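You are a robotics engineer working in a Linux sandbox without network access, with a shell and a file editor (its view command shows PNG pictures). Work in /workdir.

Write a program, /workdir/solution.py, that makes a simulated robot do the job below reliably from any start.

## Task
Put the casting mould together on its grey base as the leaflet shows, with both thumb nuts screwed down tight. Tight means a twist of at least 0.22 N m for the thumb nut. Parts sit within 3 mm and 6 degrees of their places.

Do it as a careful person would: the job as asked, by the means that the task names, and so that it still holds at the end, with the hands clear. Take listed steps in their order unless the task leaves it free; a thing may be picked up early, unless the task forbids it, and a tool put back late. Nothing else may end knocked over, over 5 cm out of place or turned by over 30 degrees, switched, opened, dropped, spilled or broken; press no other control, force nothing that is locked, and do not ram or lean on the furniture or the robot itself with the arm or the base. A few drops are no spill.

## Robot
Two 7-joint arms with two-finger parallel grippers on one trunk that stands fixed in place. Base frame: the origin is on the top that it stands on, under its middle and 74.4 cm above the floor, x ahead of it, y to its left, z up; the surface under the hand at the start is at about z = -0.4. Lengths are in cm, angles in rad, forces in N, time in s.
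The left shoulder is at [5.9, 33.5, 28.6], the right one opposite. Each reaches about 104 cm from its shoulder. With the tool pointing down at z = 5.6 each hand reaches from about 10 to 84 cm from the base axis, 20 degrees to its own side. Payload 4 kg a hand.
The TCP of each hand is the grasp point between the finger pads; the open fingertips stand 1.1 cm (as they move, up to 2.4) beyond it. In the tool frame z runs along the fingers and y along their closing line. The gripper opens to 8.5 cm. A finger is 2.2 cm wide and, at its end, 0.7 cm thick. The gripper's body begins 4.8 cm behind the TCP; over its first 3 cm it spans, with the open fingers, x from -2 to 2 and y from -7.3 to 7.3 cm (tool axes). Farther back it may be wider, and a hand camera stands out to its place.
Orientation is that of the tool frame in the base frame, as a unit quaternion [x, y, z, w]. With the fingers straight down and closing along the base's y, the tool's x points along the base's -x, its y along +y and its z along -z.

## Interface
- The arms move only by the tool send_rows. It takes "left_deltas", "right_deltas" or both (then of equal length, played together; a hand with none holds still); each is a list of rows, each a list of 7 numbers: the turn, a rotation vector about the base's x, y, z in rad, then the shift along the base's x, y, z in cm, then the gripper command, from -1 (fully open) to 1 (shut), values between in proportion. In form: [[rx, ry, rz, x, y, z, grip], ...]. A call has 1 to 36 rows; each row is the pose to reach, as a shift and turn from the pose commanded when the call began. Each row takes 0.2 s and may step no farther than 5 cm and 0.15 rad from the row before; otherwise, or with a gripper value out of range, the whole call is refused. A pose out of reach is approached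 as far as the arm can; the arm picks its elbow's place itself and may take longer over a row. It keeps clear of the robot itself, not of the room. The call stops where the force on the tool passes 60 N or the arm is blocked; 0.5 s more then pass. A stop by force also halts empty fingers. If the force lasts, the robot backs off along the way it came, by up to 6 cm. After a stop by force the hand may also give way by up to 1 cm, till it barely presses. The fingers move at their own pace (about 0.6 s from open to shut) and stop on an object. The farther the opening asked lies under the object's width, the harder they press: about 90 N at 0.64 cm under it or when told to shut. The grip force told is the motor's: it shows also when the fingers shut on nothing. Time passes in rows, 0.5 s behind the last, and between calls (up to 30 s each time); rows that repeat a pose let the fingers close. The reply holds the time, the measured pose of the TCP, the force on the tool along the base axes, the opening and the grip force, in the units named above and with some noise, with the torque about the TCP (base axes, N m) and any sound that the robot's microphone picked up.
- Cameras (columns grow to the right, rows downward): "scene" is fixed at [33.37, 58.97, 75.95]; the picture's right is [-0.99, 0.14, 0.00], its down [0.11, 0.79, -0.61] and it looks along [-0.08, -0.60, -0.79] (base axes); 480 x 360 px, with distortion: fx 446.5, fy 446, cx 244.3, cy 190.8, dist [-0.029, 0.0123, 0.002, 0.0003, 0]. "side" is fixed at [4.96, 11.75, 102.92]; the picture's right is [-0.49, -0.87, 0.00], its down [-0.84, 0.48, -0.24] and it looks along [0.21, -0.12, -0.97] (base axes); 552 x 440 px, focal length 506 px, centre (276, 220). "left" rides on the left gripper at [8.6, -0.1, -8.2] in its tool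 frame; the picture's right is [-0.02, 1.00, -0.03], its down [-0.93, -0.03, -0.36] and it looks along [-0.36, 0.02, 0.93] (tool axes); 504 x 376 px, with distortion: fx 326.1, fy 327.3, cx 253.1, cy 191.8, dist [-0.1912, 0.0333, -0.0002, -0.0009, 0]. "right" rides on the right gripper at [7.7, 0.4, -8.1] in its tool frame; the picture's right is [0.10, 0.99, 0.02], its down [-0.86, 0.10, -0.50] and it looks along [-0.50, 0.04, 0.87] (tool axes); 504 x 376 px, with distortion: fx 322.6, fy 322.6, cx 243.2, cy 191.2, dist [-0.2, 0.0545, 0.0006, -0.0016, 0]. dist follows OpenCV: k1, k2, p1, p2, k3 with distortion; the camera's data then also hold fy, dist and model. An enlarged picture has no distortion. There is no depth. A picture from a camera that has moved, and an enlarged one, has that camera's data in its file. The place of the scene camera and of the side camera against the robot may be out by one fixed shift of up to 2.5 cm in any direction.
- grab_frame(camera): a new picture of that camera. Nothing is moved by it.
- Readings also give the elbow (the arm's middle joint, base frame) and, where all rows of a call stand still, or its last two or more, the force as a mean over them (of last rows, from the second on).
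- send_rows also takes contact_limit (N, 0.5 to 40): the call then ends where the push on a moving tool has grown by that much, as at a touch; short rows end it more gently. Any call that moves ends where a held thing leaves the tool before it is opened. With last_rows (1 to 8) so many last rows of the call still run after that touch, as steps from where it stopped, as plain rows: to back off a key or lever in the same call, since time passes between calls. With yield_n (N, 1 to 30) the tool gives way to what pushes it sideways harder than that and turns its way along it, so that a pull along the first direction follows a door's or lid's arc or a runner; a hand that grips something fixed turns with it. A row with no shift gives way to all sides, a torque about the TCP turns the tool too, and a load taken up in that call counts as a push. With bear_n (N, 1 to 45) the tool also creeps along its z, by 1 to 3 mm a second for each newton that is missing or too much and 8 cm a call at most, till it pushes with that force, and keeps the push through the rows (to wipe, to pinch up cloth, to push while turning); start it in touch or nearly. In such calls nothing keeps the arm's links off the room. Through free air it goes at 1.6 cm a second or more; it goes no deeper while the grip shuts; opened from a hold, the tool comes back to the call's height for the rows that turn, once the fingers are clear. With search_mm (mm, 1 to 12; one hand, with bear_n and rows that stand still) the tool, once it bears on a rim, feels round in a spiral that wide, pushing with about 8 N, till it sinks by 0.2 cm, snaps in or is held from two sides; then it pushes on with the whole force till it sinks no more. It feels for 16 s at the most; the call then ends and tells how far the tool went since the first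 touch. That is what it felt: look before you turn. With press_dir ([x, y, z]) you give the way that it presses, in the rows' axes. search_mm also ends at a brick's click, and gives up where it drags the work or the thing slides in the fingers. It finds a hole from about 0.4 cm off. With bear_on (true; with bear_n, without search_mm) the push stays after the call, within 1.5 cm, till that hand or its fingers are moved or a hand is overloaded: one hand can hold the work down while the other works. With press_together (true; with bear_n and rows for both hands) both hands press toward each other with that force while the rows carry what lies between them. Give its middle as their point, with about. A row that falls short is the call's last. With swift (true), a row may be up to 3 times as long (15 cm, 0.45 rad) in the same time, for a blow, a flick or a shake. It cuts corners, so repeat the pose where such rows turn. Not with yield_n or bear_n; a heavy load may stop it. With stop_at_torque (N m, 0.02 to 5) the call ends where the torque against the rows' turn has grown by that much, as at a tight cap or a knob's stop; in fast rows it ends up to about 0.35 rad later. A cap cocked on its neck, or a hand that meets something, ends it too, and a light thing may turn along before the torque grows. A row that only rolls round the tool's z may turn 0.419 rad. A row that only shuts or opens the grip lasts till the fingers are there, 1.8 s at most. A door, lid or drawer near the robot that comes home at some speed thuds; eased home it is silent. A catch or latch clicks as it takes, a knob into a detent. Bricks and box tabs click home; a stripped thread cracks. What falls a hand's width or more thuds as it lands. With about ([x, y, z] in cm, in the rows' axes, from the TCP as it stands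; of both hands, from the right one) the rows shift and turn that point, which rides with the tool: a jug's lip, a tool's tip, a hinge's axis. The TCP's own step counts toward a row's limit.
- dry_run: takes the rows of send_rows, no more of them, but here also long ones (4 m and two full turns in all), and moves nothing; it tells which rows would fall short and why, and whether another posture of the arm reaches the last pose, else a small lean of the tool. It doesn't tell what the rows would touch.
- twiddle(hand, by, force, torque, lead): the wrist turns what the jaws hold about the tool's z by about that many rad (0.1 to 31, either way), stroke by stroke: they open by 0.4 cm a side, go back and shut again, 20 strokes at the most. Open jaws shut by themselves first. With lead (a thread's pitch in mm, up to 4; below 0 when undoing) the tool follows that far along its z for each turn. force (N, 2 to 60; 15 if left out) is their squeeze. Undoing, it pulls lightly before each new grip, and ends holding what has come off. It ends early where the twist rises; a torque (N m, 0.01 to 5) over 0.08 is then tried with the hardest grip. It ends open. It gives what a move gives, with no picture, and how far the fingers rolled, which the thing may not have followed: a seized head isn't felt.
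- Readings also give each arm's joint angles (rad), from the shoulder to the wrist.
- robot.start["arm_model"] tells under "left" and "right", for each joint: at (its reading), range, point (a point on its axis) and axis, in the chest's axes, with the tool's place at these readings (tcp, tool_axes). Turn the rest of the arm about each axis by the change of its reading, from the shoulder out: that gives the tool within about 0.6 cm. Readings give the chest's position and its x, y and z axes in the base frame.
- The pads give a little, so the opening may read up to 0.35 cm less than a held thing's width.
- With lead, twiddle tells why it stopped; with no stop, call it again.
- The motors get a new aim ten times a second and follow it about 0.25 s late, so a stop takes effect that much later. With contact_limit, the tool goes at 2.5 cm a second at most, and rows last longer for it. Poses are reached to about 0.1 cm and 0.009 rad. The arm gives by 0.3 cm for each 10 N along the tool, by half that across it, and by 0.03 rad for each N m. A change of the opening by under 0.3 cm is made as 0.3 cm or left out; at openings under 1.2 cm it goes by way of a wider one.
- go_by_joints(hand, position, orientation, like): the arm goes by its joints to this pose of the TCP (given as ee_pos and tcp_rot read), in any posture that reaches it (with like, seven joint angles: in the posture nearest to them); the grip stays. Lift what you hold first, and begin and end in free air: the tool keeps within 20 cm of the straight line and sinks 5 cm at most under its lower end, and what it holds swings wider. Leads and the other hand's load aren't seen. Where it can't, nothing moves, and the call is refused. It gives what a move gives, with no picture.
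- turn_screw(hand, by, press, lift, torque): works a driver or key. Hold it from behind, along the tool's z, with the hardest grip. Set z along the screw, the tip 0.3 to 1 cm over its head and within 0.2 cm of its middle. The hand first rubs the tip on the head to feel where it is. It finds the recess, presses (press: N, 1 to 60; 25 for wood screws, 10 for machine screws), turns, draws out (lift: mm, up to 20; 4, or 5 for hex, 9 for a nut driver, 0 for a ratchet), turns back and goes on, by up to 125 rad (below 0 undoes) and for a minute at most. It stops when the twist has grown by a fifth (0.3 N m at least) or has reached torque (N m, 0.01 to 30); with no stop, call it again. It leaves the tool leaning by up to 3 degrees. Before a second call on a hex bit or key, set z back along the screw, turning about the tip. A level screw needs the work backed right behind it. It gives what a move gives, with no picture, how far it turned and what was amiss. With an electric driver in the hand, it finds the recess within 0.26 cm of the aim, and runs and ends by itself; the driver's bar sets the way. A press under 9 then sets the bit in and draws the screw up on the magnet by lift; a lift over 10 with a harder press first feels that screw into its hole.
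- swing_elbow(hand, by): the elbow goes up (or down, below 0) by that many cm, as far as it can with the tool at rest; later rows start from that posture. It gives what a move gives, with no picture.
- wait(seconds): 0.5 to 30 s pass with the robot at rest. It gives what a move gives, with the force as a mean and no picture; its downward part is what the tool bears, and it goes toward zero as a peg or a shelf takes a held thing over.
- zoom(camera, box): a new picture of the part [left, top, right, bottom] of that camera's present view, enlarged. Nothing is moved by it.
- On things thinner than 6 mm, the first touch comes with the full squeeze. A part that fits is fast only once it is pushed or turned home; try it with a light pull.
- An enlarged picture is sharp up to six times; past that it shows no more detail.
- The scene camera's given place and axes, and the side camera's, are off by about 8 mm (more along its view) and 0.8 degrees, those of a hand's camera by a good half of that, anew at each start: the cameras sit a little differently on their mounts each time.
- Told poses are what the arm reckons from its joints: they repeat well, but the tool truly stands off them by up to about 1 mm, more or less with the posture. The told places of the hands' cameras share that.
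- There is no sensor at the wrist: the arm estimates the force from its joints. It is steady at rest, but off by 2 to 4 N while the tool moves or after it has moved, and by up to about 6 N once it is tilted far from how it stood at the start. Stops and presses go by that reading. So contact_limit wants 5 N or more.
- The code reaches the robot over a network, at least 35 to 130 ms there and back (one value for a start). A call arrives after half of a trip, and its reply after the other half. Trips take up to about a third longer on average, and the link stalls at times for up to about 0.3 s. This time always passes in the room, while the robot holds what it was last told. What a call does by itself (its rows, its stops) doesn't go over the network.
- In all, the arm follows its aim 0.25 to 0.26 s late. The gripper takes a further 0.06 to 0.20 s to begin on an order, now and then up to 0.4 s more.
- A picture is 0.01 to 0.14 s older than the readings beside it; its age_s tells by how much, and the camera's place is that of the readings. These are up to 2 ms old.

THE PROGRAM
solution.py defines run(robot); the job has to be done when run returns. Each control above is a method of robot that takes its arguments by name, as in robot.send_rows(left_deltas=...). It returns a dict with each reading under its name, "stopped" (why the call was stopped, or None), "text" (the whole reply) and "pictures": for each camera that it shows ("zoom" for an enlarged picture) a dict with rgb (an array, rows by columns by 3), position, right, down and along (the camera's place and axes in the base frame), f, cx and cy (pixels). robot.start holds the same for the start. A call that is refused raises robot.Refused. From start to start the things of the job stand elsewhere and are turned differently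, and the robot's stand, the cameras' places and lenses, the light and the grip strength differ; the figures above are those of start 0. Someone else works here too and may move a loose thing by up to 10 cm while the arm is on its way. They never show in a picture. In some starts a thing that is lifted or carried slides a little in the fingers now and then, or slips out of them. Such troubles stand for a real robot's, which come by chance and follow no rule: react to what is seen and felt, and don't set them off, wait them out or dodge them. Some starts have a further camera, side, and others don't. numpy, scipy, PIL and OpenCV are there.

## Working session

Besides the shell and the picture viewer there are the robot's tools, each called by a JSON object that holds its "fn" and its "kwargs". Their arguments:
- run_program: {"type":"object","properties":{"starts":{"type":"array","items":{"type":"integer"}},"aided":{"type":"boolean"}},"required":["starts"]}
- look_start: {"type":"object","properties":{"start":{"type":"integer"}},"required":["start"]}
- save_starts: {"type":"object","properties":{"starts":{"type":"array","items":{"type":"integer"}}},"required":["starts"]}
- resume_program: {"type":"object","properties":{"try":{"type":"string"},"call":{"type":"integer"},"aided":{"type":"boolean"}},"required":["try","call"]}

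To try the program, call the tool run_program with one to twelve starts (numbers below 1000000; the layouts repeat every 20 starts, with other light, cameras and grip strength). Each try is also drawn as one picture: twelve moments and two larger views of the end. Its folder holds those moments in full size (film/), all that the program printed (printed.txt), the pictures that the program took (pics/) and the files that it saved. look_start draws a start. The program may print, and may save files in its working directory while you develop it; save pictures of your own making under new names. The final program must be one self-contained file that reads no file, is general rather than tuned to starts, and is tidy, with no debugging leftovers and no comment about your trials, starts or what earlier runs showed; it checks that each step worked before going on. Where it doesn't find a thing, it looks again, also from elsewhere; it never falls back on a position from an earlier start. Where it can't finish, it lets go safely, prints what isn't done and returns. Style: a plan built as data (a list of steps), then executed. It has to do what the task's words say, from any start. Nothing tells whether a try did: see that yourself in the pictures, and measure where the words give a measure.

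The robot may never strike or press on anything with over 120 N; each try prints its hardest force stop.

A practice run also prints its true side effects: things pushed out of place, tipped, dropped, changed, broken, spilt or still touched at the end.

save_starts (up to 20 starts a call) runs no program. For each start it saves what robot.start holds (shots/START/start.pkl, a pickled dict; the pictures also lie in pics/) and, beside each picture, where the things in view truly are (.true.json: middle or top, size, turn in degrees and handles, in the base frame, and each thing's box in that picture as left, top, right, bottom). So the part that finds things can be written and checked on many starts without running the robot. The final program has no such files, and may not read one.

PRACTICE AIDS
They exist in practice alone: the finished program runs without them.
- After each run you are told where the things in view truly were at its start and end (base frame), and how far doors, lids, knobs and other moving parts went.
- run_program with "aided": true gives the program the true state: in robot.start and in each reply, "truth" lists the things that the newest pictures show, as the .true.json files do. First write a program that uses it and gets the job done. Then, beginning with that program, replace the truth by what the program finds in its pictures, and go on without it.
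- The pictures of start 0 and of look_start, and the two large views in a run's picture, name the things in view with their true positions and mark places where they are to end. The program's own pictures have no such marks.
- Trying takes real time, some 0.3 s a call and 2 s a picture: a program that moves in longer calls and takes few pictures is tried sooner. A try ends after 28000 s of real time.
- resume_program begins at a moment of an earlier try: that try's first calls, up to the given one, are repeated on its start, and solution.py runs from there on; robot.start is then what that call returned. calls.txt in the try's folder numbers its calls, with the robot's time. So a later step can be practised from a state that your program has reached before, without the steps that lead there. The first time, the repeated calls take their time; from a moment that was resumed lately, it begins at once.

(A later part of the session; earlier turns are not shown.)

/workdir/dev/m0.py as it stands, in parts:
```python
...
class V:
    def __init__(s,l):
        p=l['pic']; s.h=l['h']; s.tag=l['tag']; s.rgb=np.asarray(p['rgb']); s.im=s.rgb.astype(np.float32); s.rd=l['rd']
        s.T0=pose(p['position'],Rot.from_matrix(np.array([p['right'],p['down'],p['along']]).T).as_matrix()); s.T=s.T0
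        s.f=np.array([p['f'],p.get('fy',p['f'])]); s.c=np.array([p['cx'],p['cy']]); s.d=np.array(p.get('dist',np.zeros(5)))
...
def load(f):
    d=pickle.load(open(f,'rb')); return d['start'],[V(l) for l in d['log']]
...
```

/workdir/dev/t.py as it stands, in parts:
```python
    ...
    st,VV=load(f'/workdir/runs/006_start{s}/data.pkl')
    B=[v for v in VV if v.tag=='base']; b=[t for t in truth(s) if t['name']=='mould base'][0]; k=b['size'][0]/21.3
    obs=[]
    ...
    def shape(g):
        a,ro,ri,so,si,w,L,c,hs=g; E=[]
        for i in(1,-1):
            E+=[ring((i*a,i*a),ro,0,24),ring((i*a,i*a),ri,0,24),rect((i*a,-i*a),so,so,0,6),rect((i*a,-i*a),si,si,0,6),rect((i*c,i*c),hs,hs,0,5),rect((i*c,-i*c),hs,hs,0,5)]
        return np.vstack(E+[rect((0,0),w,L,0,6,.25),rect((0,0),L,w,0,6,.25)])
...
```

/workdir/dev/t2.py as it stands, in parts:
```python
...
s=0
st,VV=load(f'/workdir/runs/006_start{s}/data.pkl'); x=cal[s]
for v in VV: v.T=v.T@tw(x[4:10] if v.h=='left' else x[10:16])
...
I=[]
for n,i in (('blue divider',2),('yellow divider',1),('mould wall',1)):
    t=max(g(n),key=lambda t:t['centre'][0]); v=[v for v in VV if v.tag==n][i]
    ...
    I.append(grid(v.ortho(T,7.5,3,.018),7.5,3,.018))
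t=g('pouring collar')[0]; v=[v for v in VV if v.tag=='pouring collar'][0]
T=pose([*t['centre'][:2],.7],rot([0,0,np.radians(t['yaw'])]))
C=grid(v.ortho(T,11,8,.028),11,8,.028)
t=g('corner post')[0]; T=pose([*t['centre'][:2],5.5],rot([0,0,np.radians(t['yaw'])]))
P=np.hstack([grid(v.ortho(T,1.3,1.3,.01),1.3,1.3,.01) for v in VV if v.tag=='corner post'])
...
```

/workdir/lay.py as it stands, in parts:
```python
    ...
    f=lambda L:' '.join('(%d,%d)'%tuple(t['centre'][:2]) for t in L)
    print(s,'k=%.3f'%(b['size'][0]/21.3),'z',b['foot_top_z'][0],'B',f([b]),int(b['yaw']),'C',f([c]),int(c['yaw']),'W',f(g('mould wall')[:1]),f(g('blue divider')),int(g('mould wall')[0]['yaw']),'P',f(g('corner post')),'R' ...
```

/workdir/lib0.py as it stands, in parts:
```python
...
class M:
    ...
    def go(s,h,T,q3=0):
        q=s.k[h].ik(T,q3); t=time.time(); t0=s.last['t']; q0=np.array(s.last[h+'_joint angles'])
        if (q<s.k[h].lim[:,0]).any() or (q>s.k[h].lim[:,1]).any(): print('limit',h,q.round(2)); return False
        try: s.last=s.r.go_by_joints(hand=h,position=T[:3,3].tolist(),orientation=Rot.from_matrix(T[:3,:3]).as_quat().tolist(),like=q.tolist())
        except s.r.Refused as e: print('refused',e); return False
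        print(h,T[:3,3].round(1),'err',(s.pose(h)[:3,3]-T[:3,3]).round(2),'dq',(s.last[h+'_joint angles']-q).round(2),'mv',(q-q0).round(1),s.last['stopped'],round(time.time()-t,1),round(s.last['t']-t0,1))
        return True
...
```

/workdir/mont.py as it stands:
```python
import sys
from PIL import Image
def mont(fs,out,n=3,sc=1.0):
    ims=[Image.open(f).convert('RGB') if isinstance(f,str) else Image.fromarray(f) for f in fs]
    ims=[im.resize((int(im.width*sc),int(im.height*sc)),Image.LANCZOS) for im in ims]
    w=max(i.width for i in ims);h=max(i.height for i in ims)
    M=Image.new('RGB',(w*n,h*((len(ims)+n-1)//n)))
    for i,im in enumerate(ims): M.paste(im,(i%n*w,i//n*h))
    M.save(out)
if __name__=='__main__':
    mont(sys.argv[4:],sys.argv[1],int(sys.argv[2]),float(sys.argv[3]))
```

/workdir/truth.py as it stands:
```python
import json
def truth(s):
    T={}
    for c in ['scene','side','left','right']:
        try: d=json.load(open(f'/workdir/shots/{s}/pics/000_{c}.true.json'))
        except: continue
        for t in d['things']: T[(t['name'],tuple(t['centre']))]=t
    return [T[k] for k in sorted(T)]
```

View /workdir/v/a.png

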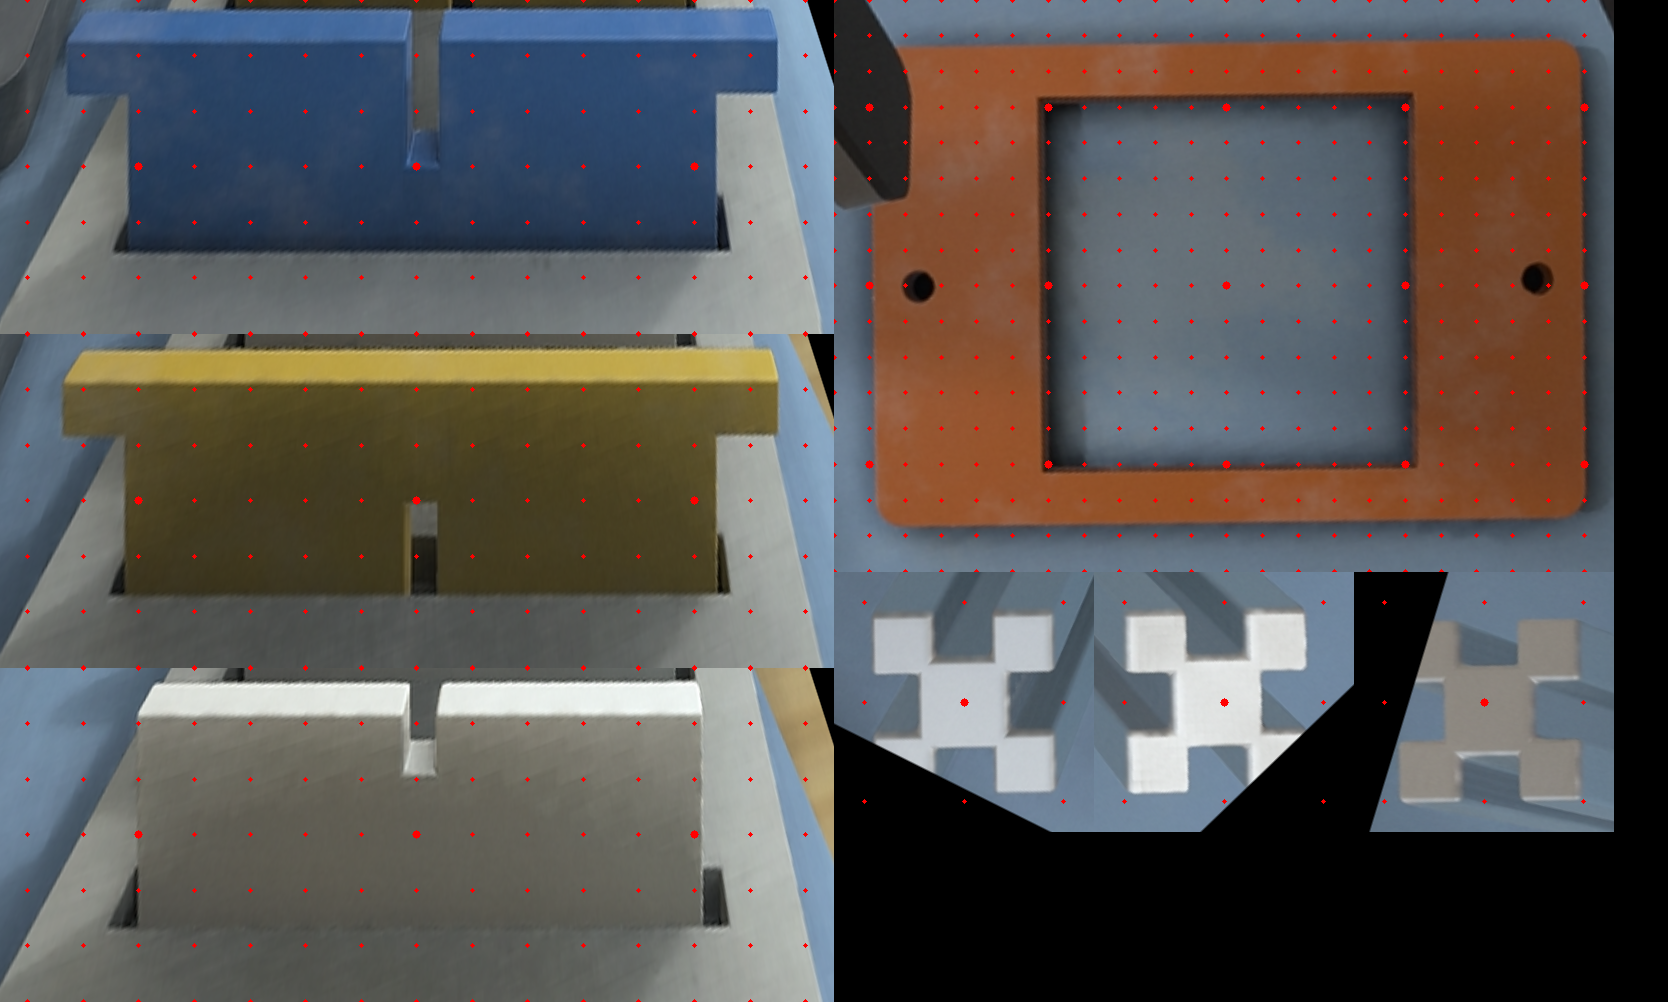

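```bash
cd /workdir; cat > src/a_geom.py <<'E'
"""Puts the casting mould together on its base, in the order of the leaflet.

The hand cameras are calibrated on the marks printed on the base. Each part is found
by fitting its edge model to pictures, is measured again in the fingers right over its
seat, is lowered by feel, and is looked at once more after it is let go.
Lengths are in cm, angles in rad, forces in N; a pose is a 4 x 4 matrix.
"""
import itertools
from collections import namedtuple
from dataclasses import dataclass

import cv2
import numpy as np
from scipy.optimize import least_squares
from scipy.spatial.transform import Rotation

HANDS = ("left", "right")
X, Y, Z = np.eye(3)
PI = np.pi


# ---------------------------------------------------------------- poses

def shift(*offset):
    pose = np.eye(4)
    pose[:3, 3] = np.ravel(offset)
    return pose


def turn(vector):
    pose = np.eye(4)
    pose[:3, :3] = cv2.Rodrigues(np.array(vector, float))[0]
    return pose


def inverse(pose):
    return np.linalg.inv(pose)


def apply(pose, points):
    return points @ pose[:3, :3].T + pose[:3, 3]


def unit(vectors):
    return vectors / np.maximum(np.linalg.norm(vectors, axis=-1, keepdims=True), 1e-9)


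def make_pose(position, axes):
    pose = shift(position)
    pose[:3, :3] = Rotation.from_matrix(np.transpose(axes)).as_matrix()
    return pose


def difference(start, end):
    """The shift and the turn from one pose to another, in the axes they are given in."""
    rotation = Rotation.from_matrix(end[:3, :3] @ start[:3, :3].T)
    return np.r_[end[:3, 3] - start[:3, 3], rotation.as_rotvec()]


def moved(pose, change):
    """The pose after a change as difference() gives it."""
    result = turn(change[3:]) @ pose
    result[:3, 3] = pose[:3, 3] + change[:3]
    return result


def raised(pose, height):
    return shift(0, 0, height) @ pose


def distance(one, other):
    return np.linalg.norm(one[:3, 3] - other[:3, 3])


def angle(one, other):
    return np.linalg.norm(difference(one, other)[3:])


def yaw_of(pose):
    return np.arctan2(pose[1, 0], pose[0, 0])


# ---------------------------------------------------------------- solids

class Box(namedtuple("Box", "pose half corner")):
    """A box whose edges along its z are rounded by `corner`."""

    def at(self, pose):
        return Box(pose @ self.pose, self.half, self.corner)

    def gap(self, points):
        """Signed distance of points from the surface."""
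        out = np.abs((points - self.pose[:3, 3]) @ self.pose[:3, :3]) - self.half
        flat = out[:, :2] + self.corner
        side = np.hypot(*np.maximum(flat, 0).T) + np.minimum(flat.max(1), 0) - self.corner
        return (np.hypot(np.maximum(side, 0), np.maximum(out[:, 2], 0))
                + np.minimum(np.maximum(side, out[:, 2]), 0))

    def hides(self, points, eye, grow):
        """Which points the box, grown by so much, hides from the eye."""
        start = (points - self.pose[:3, 3]) @ self.pose[:3, :3]
        ray = (eye - points) @ self.pose[:3, :3] + 1e-12
        half = self.half + grow
        near, far = (-half - start) / ray, (half - start) / ray
        enter = np.maximum(np.minimum(near, far).max(1), 0)
        return enter < np.minimum(np.maximum(near, far).min(1), 1)


def box(xs, ys, zs, corner=0.0):
    ends = np.array([xs, ys, zs], float)
    return Box(shift(ends.mean(1)), np.abs(ends[:, 1] - ends[:, 0]) / 2, corner)


def column(x, y, radius, zs):
    return box((x - radius, x + radius), (y - radius, y + radius), zs, radius)


# ---------------------------------------------------------------- edge models
# An edge sample is a row of: point, tangent, the two faces' normals, the edge's radius.

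def rectangle(half_x, half_y, corner=0.0, middle=(0, 0)):
    """An outline, counter-clockwise."""
    points = []
    for quarter, signs in enumerate(((1, 1), (-1, 1), (-1, -1), (1, -1))):
        for a in (quarter + np.linspace(0, 1, 7 if corner else 1)) * PI / 2:
            points.append(np.multiply(signs, (half_x - corner, half_y - corner))
                          + corner * np.array([np.cos(a), np.sin(a)]))
    return np.array(points) + middle


def circle(radius, middle=(0, 0), count=48):
    a = np.arange(count) * 2 * PI / count
    return radius * np.c_[np.cos(a), np.sin(a)] + middle


def sides(outline):
    """The start, length, direction and outward normal of each side of an outline."""
    starts = np.c_[outline, np.zeros(len(outline))]
    spans = np.roll(starts, -1, 0) - starts
    return list(zip(starts, np.linalg.norm(spans, axis=1), unit(spans), np.cross(unit(spans), Z)))


def rim(outline, z, step, facing=1, radius=0.0, flat=False):
    """Samples round a level outline; a flat one is seen from every side, like print."""
    rows, owed = [], 0.5
    for start, length, along, outward in sides(outline):
        owed += length / step
        count, owed = int(owed), owed % 1
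        for i in range(count):
            point = start + along * length * (i + 1) / (count + 1) + z * Z
            rows.append(np.r_[point, along, facing * Z, -facing * Z if flat else outward, radius])
    return rows


def prism(outline, bottom, top, step, radius):
    """Samples of all edges of an outline drawn out along z."""
    rows = rim(outline, top, step, 1, radius) + rim(outline, bottom, step, -1, radius)
    faces = sides(outline)
    for (*_, before), (start, _, _, after) in zip(faces[-1:] + faces, faces):
        rounded = radius if np.cross(before, after)[2] > 0.9 else 0.0
        for z in np.linspace(bottom, top, int((top - bottom) / step) + 3)[1:-1]:
            rows.append(np.r_[start + z * Z, Z, before, after, rounded])
    return rows


def stood_up(rows):
    """Samples of a plate drawn in the x-y plane, stood upright."""
    rows = np.array(rows)
    vectors = rows[:, :12].reshape(-1, 3) @ turn(PI / 2 * X)[:3, :3].T
    return list(np.c_[vectors.reshape(-1, 12), rows[:, 12]])


def mirrored(right_half):
    right_half = np.array(right_half, float)
    return np.r_[right_half, right_half[::-1] * (-1, 1)]


class Shape:
    """Edge samples and solid boxes of a thing, scaled to the size of this kit."""

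    def __init__(self, edges, boxes, scale=1.0):
        edges = np.array(edges)
        self.points, self.radii = edges[:, :3] * scale, edges[:, 12:] * scale
        self.tangents, self.first, self.second = edges[:, 3:6], edges[:, 6:9], edges[:, 9:12]
        self.boxes = [Box(shift(b.pose[:3, 3] * scale), b.half * scale, b.corner * scale)
                      for b in boxes]
        self.half = np.abs(self.points).max(0)
        self.reach = np.linalg.norm(self.points, axis=1).max()

    def solids(self, pose):
        return [b.at(pose) for b in self.boxes]

    def contour(self, pose, eye):
        """The points, tangents and weights of the edges that show from the eye."""
        eye = apply(inverse(pose), eye)
        view = unit(eye - self.points)
        first, second = (self.first * view).sum(1) > 0, (self.second * view).sum(1) > 0
        outline = first != second
        keep = outline | (first & ((self.first * self.second).sum(1) < 0.5))
        outline, view, tangents = outline[keep], view[keep], self.tangents[keep]
        points, outward = self.points[keep], (self.first + self.second)[keep]
        shown = np.linalg.norm(np.cross(tangents, view), axis=1) > 0.2
        for b in self.boxes:
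            shown &= ~b.hides(points, eye, -0.01 - 0.3 * b.corner * (X + Y))
        across = unit(np.cross(tangents, view))
        across *= np.sign((across * outward).sum(1))[:, None]
        bulge = np.where(outline[:, None], across, unit(outward))
        points = points + self.radii[keep] * (bulge - outward)
        return (apply(pose, points[shown]), tangents[shown] @ pose[:3, :3].T,
                np.where(outline, 1.0, 0.25)[shown])

E
cat > src/c_vision.py <<'E'

# ---------------------------------------------------------------- pictures

def lookup(image, pixels):
    pixels = pixels.astype(np.float32)
    return cv2.remap(image, pixels[..., 0], pixels[..., 1], cv2.INTER_LINEAR,
                     borderMode=cv2.BORDER_REPLICATE)


def edge_field(image, faint=3.0):
    """For each pixel, the doubled direction of its gradient; about 1 long on a clear edge."""
    gx = cv2.Sobel(image, cv2.CV_32F, 1, 0, scale=1 / 8)
    gy = cv2.Sobel(image, cv2.CV_32F, 0, 1, scale=1 / 8)
    xx, yy, xy = (gx * gx).sum(2), (gy * gy).sum(2), (gx * gy).sum(2)
    level = cv2.dilate(xx + yy, np.ones((3, 3))) + faint ** 2
    return np.dstack([xx - yy, 2 * xy]) / level[..., None]


def doubled(normals):
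    return np.c_[normals[:, 0] ** 2 - normals[:, 1] ** 2, 2 * normals[:, 0] * normals[:, 1]]


class Picture:
    """A picture with its camera: `told` is the camera's given pose, `pose` the corrected one."""

    def __init__(self, data, correction=np.eye(4), balance=1.0, fingers=()):
        self.rgb = (np.asarray(data["rgb"]) * balance).astype(np.float32)
        self.told = make_pose(data["position"], [data["right"], data["down"], data["along"]])
        self.pose = self.told @ correction
        self.eye = self.pose[:3, 3]
        self.focal = np.array([data["f"], data.get("fy", data["f"])])
        self.centre = np.array([data["cx"], data["cy"]]) - 0.5
        self.lens = np.array(data.get("dist", np.zeros(5)), float)
        self.size = np.array(self.rgb.shape[1::-1])
        self.fingers = list(fingers)

    def project(self, points, pose=None):
        pose = self.pose if pose is None else pose
        local = (points - pose[:3, 3]) @ pose[:3, :3]
        depth = np.maximum(local[..., 2], 1e-3)
        x, y = local[..., 0] / depth, local[..., 1] / depth
        k1, k2, p1, p2, k3 = self.lens
        r2 = np.minimum(x * x + y * y, 1.6)
        gain = 1 + r2 * (k1 + r2 * (k2 + r2 * k3)) + 2 * np.clip(p1 * y + p2 * x, -0.01, 0.01)
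        return np.stack([x * gain + p2 * r2, y * gain + p1 * r2], -1) * self.focal + self.centre

    def contains(self, pixels, border=3):
        return ((pixels > border) & (pixels < self.size - 1 - border)).all(-1)

    def shows(self, points, others=()):
        shown = self.contains(self.project(points))
        for solid in [*self.fingers, *others]:
            shown &= ~solid.hides(points, self.eye, 0.04)
        return shown


class Trace:
    """The edges of a shape at a pose, as one picture should show them."""

    def __init__(self, shape, pose, picture, others, pivot):
        points, tangents, weights = shape.contour(pose, picture.eye)
        shown = picture.shows(points, others)
        points, tangents = points[shown], tangents[shown]
        self.picture, self.weights = picture, weights[shown]
        self.share = self.weights.sum() / max(weights.sum(), 1)
        self.pixels = picture.project(points)
        along = unit(picture.project(points + 0.01 * tangents) - self.pixels)
        self.along, self.normals = along, along[:, ::-1] * (1, -1)
        self.zoom = picture.focal[0] / np.linalg.norm(pose[:3, 3] - picture.eye)
        axes = pivot[:3, :3].T
        motions = [*axes, *(np.cross(axis, points - pivot[:3, 3]) for axis in axes)]
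        self.flow = np.stack([picture.project(points + 1e-3 * m) - self.pixels
                              for m in motions], -1) * 1e3

    def offsets(self, window):
        """How far off, in pixels, the picture has an edge by each sample (nan for none)."""
        steps = np.arange(-np.ceil(window) - 1.5, np.ceil(window) + 1.6, 0.5)
        line = self.pixels[:, None] + steps[:, None] * self.normals[:, None]
        colours = sum(lookup(self.picture.rgb, line + t * self.along[:, None])
                      for t in (-1.5, 0, 1.5)) / 6
        rise = colours[:, 4:] + colours[:, 3:-1] - colours[:, 1:-3] - colours[:, :-4]
        slope = np.linalg.norm(rise, axis=2)
        before, here, after, steps = slope[:, :-2], slope[:, 1:-1], slope[:, 2:], steps[3:-3]
        peaks = (here >= before) & (here >= after) & (here > 5)
        merit = peaks * np.sqrt(here) * np.exp(-(steps / window) ** 2)
        best = np.arange(len(merit)), merit.argmax(1)
        bend = np.minimum(before[best] - 2 * here[best] + after[best], -1e-6)
        found = steps[best[1]] + 0.25 * (before[best] - after[best]) / bend
        return np.where(merit[best] > 0, found, np.nan)


Fit = namedtuple("Fit", "pose support share")


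def traces_of(shape, pose, pictures, others, pivot):
    traces = [Trace(shape, pose, picture, others, pivot) for picture in pictures]
    return [trace for trace in traces if len(trace.weights) >= 6]


def nudged(pose, pivot, change):
    return pivot @ shift(change[:3]) @ turn(change[3:]) @ inverse(pivot) @ pose


def roughly(shape, pose, pictures, slack, others=(), pivot=None):
    """Searches within the slack (shifts and turns in the pivot's axes) for the best pose."""
    pivot = pose if pivot is None else pivot
    traces = traces_of(shape, pose, pictures, others, pivot)
    if not traces:
        return pose
    random, slack = np.random.default_rng(0), np.array(slack, float)
    fields = [edge_field(cv2.GaussianBlur(t.picture.rgb, (0, 0), 0.7)) for t in traces]
    changes = np.r_[np.zeros((1, 6)), random.uniform(-1, 1, (3000, 6)) * slack]
    for spread in (0.12, 0.06, 0.03):
        scores = 0
        for trace, field in zip(traces, fields):
            some = slice(None, None, len(trace.weights) // 200 + 1)
            flow = trace.flow[some]
            sweep = np.median(np.linalg.norm(flow * slack, axis=(1, 2)))
            field = cv2.GaussianBlur(field, (0, 0), np.clip(0.5 * spread * sweep, 1, 12))
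            pixels = trace.pixels[some] + np.tensordot(changes, flow, (1, 2))
            wanted = doubled(trace.normals[some]) * trace.weights[some, None]
            scores = scores + np.tensordot(lookup(field, pixels), wanted)
        best = changes[np.argsort(-scores)[:20]]
        changes = np.r_[best, np.repeat(best, 50, 0) + random.normal(0, 0.6, (1000, 6)) * spread * slack]
    return nudged(pose, pivot, best[0])


def closely(shape, pose, pictures, slack, others=(), pivot=None):
    """Draws a pose that is about right onto the edges in the pictures."""
    pivot = pose if pivot is None else pivot
    stiffness = np.diag(1 / np.maximum(slack, 1e-6) ** 2)
    change = np.zeros(6)
    for reach in (0.15, 0.08, 0.05, 0.04):
        traces = traces_of(shape, nudged(pose, pivot, change), pictures, others, pivot)
        if not traces:
            return Fit(pose, 0.0, 0.0)
        windows = [max(1.5, reach * trace.zoom) for trace in traces]
        misses = np.concatenate([t.offsets(w) / w for t, w in zip(traces, windows)])
        rates = np.concatenate([np.einsum("ni,nij->nj", t.normals, t.flow) / w
                                for t, w in zip(traces, windows)])
        weights = np.concatenate([trace.weights for trace in traces])
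        misses, step = np.nan_to_num(misses, nan=1e3), np.zeros(6)
        for width in (1.0, 0.7, 0.5, 0.4, 0.4):
            trust = weights / (1 + ((misses - rates @ step) / width) ** 2) ** 2
            step = np.linalg.solve(rates.T * trust @ rates + stiffness,
                                   rates.T @ (trust * misses) - stiffness @ change)
        change += step
    support = np.average(np.abs(misses - rates @ step) < 0.6, weights=weights)
    return Fit(nudged(pose, pivot, change), support, max(trace.share for trace in traces))


def fit(shape, pose, pictures, slack, others=(), pivot=None):
    pivot = pose if pivot is None else pivot
    pose = roughly(shape, pose, pictures, slack, others, pivot)
    return closely(shape, pose, pictures, slack, others, pivot)

E
cat > dev/dims.py <<'E'
import sys; sys.path.insert(0,'/workdir')
exec(open('/workdir/src/a_geom.py').read()+open('/workdir/src/c_vision.py').read())
import pickle
from truth import truth
from mont import mont
np.set_printoptions(suppress=True,linewidth=160)
def post(h,g,c,z,r=.04):
    q=np.array([(h,-g),(c,-g),(c,g),(h,g),(h,h)]); o=np.vstack([q@turn(i*PI/2*Z)[:2,:2].T for i in range(4)])
    return prism(o,-z,z,.2,r),[box((-c,c),(-c,c),(-z,z))]+[box((i*g,i*h),(j*g,j*h),(-z,z)) for i in(1,-1) for j in(1,-1)]
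def rcore(R,z,r): return prism(circle(R),-z,z,.2,r),[column(0,0,R,(-z,z))]
def score(h,c,z,r): return prism(rectangle(h,h,c),-z,z,.2,r),[box((-h,h),(-h,h),(-z,z),c)]
def wall(l,n,d,t,z=2.25): return stood_up(prism(mirrored([(l,-z),(l,z),(n,z),(n,z-d)]),-t,t,.2,.04)),[box((-l,l),(-t,t),(-z,z-d))]+[box((i*n,i*l),(-t,t),(-z,z)) for i in(1,-1)]
def blue(l,L,n,d,t,s,z=2.25): return stood_up(prism(mirrored([(l,-z),(l,z-d),(L,z-d),(L,z),(n,z),(n,s)]),-t,t,.2,.04)),[box((-l,l),(-t,t),(-z,s))]+[b for i in(1,-1) for b in(box((i*n,i*l),(-t,t),(-z,z)),box((i*n,i*L),(-t,t),(z-d,z)))]
def yellow(l,L,n,d,t,s,z=2.25): return stood_up(prism(mirrored([(n,s),(n,-z),(l,-z),(l,z-d),(L,z-d),(L,z)]),-t,t,.2,.04)),[box((-l,l),(-t,t),(z,s)),box((-L,L),(-t,t),(z-d,z))]+[box((i*n,i*l),(-t,t),(-z,z)) for i in(1,-1)]
def collar(a,b,c,w,x,R,z): return prism(rectangle(a,b,c),-z,z,.4,.05)+prism(rectangle(w,w)[::-1],-z,z,.4,.05)+rim(circle(R,(x,0)),z,.15,flat=True)+rim(circle(R,(-x,0)),z,.15,flat=True),[q for i in(1,-1) for q in(box((i*w,i*a),(-b,b),(-z,z)),box((-w,w),(i*w,i*b),(-z,z)))]
def base(a,b,t,x,R,H,r2,ph,pr,ps):
    E=prism(rectangle(a,b,.6),-t,0,.5,.08)
    for i in(1,-1):
        E+=prism(circle(R,(i*x,0),24),0,H-.1,.3,0)+rim(circle(r2,(i*x,0)),H,.1,flat=True)+rim(circle(pr,(i*2.8125,i*2.8125)),ph,.1,flat=True)+rim(rectangle(ps,ps,0,(i*2.8125,-i*2.8125)),ph,.2,flat=True)
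        for o in(circle(1.79,(i*2.8125,i*2.8125)),circle(1.537,(i*2.8125,i*2.8125)),rectangle(1.645,1.645,.3,(i*2.8125,-i*2.8125)),rectangle(1.392,1.392,0,(i*2.8125,-i*2.8125)),rectangle(.97,.97,0,(i*5.625,5.625)),rectangle(.97,.97,0,(i*5.625,-5.625))): E+=rim(o,0,.4,flat=True)
    return E,[box((-a,a),(-b,b),(-t,0),.6)]
def overlay(shape,pose,p,others=()):
    t=Trace(shape,pose,p,others,pose); im=cv2.resize(p.rgb.clip(0,255).astype(np.uint8),None,fx=2,fy=2,interpolation=cv2.INTER_CUBIC)
    for u,w in zip(t.pixels,t.weights): cv2.circle(im,tuple(((u*2+.5)*16).astype(int)),24,(255,0,0) if w==1 else (255,255,0),-1,cv2.LINE_AA,4)
    return im
def dims(fn,g,P,pics,k,oth=()):
    g=np.array(g,float); P=fit(Shape(*fn(*g),k),P,pics,[.2,.2,.3,0,0,.02],oth).pose
    for reach in(.15,.1,.06,.04,.04,.04):
        A=[];b=[];W=[];S=Shape(*fn(*g),k); S2=[Shape(*fn(*(g+1e-6*e)),k) for e in np.eye(len(g))]
        for i,p in enumerate(pics):
            t=Trace(S,P,p,oth,P); w=max(1.5,reach*t.zoom); o=t.offsets(w); J=[]
            for s2 in S2:
                u=Trace(s2,P,p,oth,P).pixels
                d=u[np.linalg.norm(u[None]-t.pixels[:,None],axis=2).argmin(1)]-t.pixels; j=(d*t.normals).sum(1)*1e6; j[np.abs(d).max(1)>1e-3]=0; J.append(j)
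            F=np.einsum('ni,nij->nj',t.normals,t.flow); E=np.zeros((len(o),3*len(pics))); E[:,3*i:3*i+3]=F[:,:3]
            ok=~np.isnan(o); A.append(np.c_[F,np.array(J).T,E][ok]/w); b.append(o[ok]/w); W.append(t.weights[ok])
        A=np.vstack(A);b=np.concatenate(b);W=np.concatenate(W); x=np.zeros(A.shape[1]); K=np.diag(1/np.r_[1,1,1,.01,.002,1,[.3]*len(g),[.01]*3*len(pics)]**2)
        for wd in(1,.5,.3,.3):
            tr=W/(1+((b-A@x)/wd)**2)**2; x=np.linalg.solve(A.T*tr@A+K,A.T@(tr*b))
        P=nudged(P,P,x[:6]); g+=x[6:6+len(g)]
    return g,P,np.median(np.abs(b-A@x))
if __name__=='__main__':
  cal=pickle.load(open('cal.pkl','rb')); I=[]
  for s in(0,4):
    d=pickle.load(open(f'/workdir/runs/006_start{s}/data.pkl','rb')); x=cal[s]; k=x[23]/5.625
    C={h:shift(y[:3])@turn(y[3:]) for h,y in(('left',x[4:10]),('right',x[10:16]))}
    for n,fn,g in(('mould base',base,[10.6,7.83,2,8.66,.35,6.35,.25,.85,.34,.43]),('corner post',post,[.905,.305,.44,2.82]),('round core',rcore,[1.8,.98,.12]),('square core',score,[1.64,.3,.98,.1]),('mould wall',wall,[5.1,.3,1.05,.24]),('blue divider',blue,[5.31,6.43,.3,1,.24,0]),('yellow divider',yellow,[5.31,6.43,.3,1,.24,0]),('pouring collar',collar,[9.92,6.7,.7,5.22,8.66,.44,.42])):
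        L=[t for t in truth(s) if t['name']==n]; t=max(L,key=lambda t:t['centre'][0]) if n=='mould wall' else min(L,key=lambda t:np.hypot(t['centre'][0]-30,t['centre'][1]+3))
        P=shift(np.array(t['centre'])+[.04,.04,.1])@turn(np.radians(t['yaw'])*Z)
        if n=='mould base': P=shift(x[:3])@turn(x[3]*Z)
        pics=[Picture(l['pic'],C[l['h']]) for l in d['log'] if l['tag']==n.replace('mould base','base')]
        oth=[box((-9,9),(-9,9),(-5,-1.4*k)).at(P)]+[box((-6.5*k,6.5*k),(i*3.05*k,i*3.6*k),(-3,2.3*k)).at(P) for i in(1,-1)] if fn in(wall,blue,yellow) else ()
        if not pics: continue
        g,P,r=dims(fn,g,P,pics,k,oth); print(s,n,len(pics),g.round(3),'z/k',((P[2,3]-x[2])/k).round(3),'res',r.round(2))
        if s==0: I.append(overlay(Shape(*fn(*g),k),P,pics[-1 if fn in(base,post,rcore,score) else 1],oth))
  mont(I,'/workdir/v/a.png',3,.55)
E
cd dev; export OMP_NUM_THREADS=1 OPENBLAS_NUM_THREADS=1; time python3 dims.py; cd ..; python3 -c "
from truth import *;import numpy as np
D={}
for s in range(40):
    T=truth(s); b=[t for t in T if t['name']=='mould base'][0]; k=b['size'][0]/21.28
    for t in T: D.setdefault(t['name'],[]).append(np.r_[t['size'],np.array(t['foot_top_z'])-b['foot_top_z'][0]]/k)
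for n in D: print(n,np.mean(D[n],0).round(2))
"
```

```text
0 mould base 9 [10.6    7.851  2.066  8.688  0.349  6.337  0.275  0.903  0.32   0.433] z/k 0.013 res 0.12
0 corner post 3 [0.917 0.293 0.461 2.851] z/k 0.804 res 0.17
0 round core 2 [1.805 1.038 0.081] z/k -1.099 res 0.08
0 square core 3 [1.671 0.367 1.07  0.148] z/k -1.062 res 0.07
0 mould wall 3 [5.105 0.298 1.078 0.231] z/k 0.955 res 0.07
0 blue divider 4 [ 5.356  6.468  0.299  1.012  0.222 -0.049] z/k 1.012 res 0.15
0 yellow divider 3 [5.348 6.473 0.291 0.994 0.228 0.056] z/k 0.942 res 0.08
0 pouring collar 3 [10.007  6.752  0.759  5.285  8.714  0.438  0.454] z/k -1.661 res 0.11
4 mould base 8 [10.625  7.844  1.969  8.688  0.348  6.361  0.278  0.9    0.321  0.438] z/k 0.009 res 0.14
4 corner post 1 [0.913 0.284 0.457 2.805] z/k 0.954 res 0.07
4 round core 4 [1.824 1.082 0.182] z/k -1.091 res 0.24
4 mould wall 3 [5.115 0.28  1.087 0.237] z/k 1.003 res 0.15
4 blue divider 3 [ 5.355  6.462  0.312  1.041  0.21  -0.029] z/k 1.019 res 0.21
4 yellow divider 3 [5.339 6.459 0.327 1.005 0.229 0.042] z/k 1.028 res 0.1
4 pouring collar 2 [9.928 6.707 0.771 5.24  8.636 0.435 0.449] z/k -1.48 res 0.08
blue divider [12.95  0.46  4.58  0.73  5.32]
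corner post [1.84 1.84 5.73 0.   5.73]
mould base [21.28 15.72  8.42  0.    8.41]
mould wall [10.24  0.46  4.58  0.73  5.32]
pouring collar [19.99 13.51  0.93  0.    0.91]
round core [3.72 3.72 2.02 0.   2.03]
square core [3.34 3.34 2.02 0.   2.03]
yellow divider [12.95  0.46  4.58  0.73  5.32]
real	0m20.798s
user	0m20.171s
sys	0m0.356s
```

View /workdir/v/a.png

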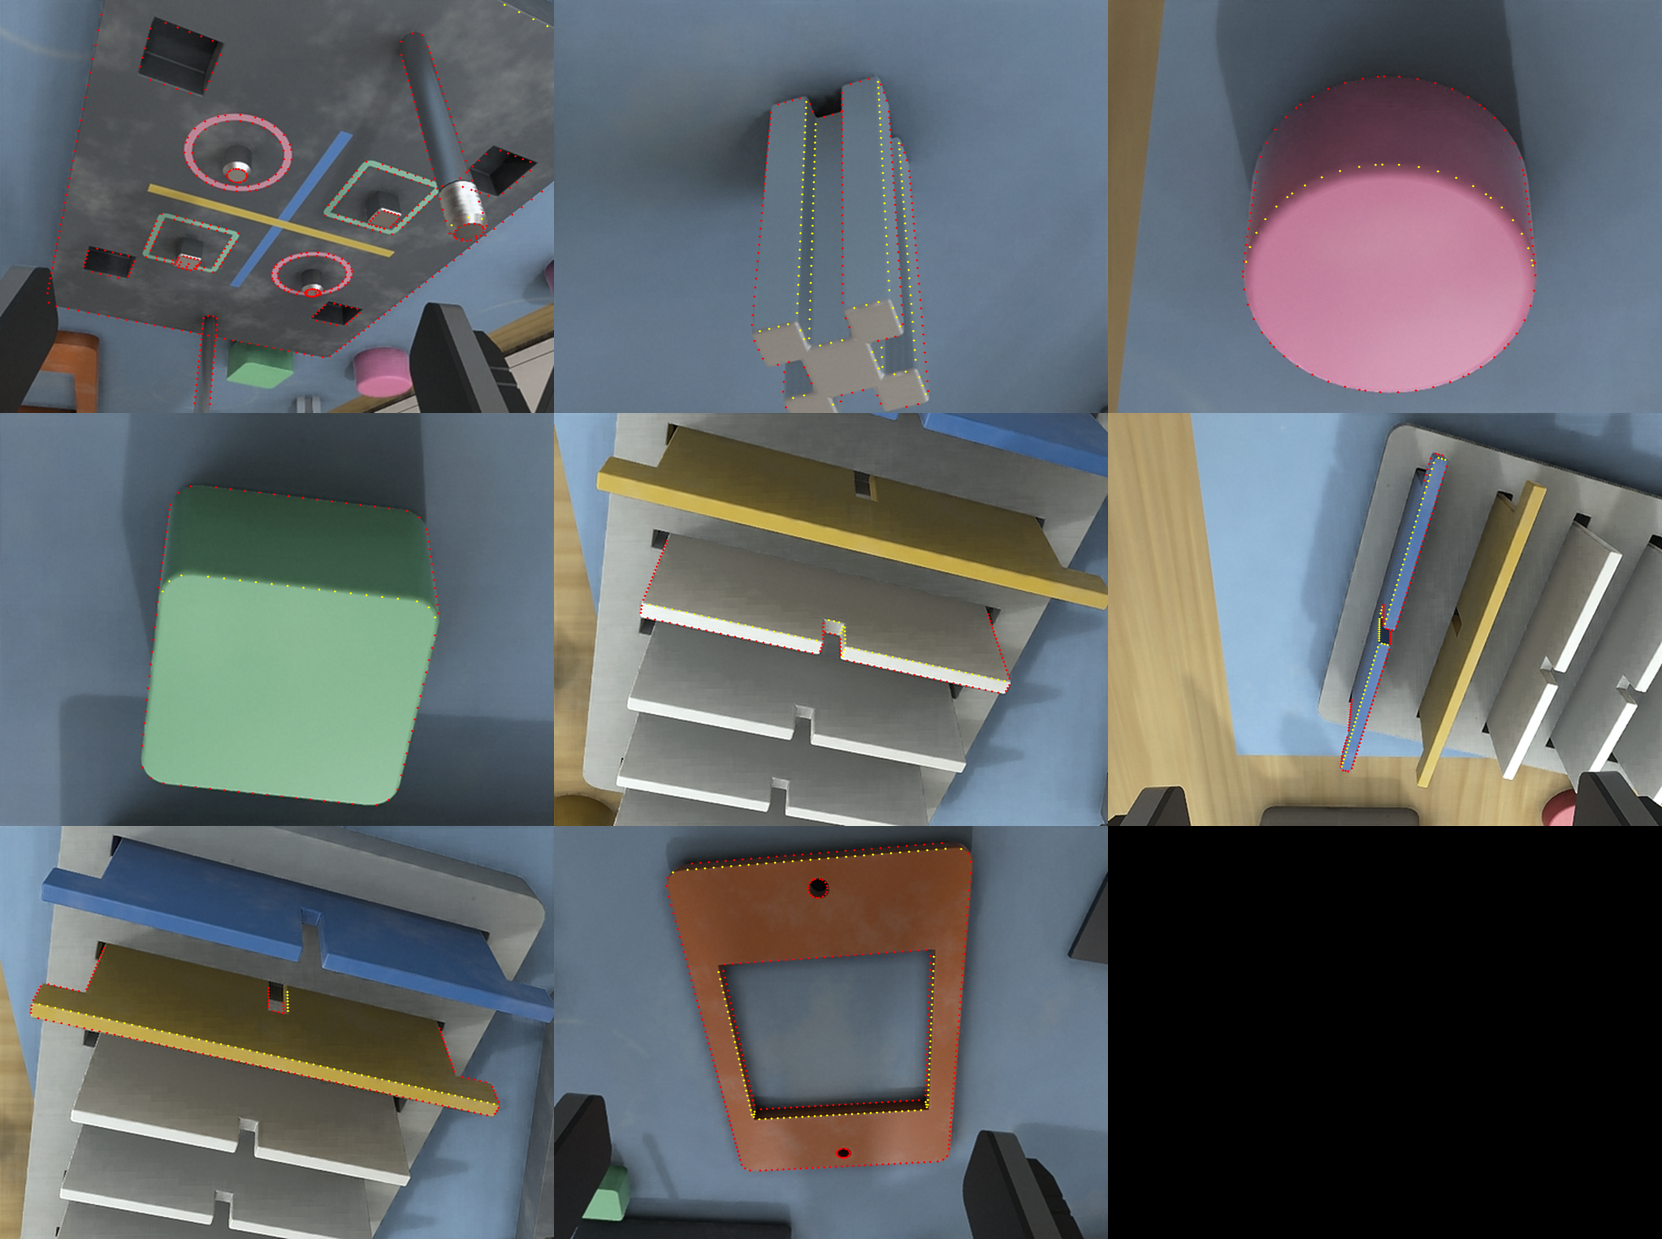

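```bash
cd /workdir/dev; cat > t3.py <<'E'
from dims import *
I=[]
for s in range(20):
    st=pickle.load(open(f'/workdir/shots/{s}/start.pkl','rb')); p=Picture(st['pictures']['side' if s!=3 else 'scene'])
    r=1/3; xs=np.arange(75,-20,-r); ys=np.arange(70,-62,-r); G=np.dstack([*np.meshgrid(xs,ys,indexing='ij'),np.full((len(xs),len(ys)),-.4)])
    uv=p.project(G); im=(lookup(p.rgb,uv)*p.contains(uv)[...,None]).astype(np.uint8)
    for x in range(-10,71,10):
        for y in range(-60,70,10): cv2.circle(im,(int((70-y)/r),int((75-x)/r)),2 if x in(0,50) and y in(0,-40,40) else 1,(255,0,0),-1)
    cv2.putText(im,str(s),(5,20),0,.7,(255,255,0),2); I.append(im)
mont(I,'/workdir/v/a.png',4,1.2)
E
python3 t3.py
```

```text
(no output)
```

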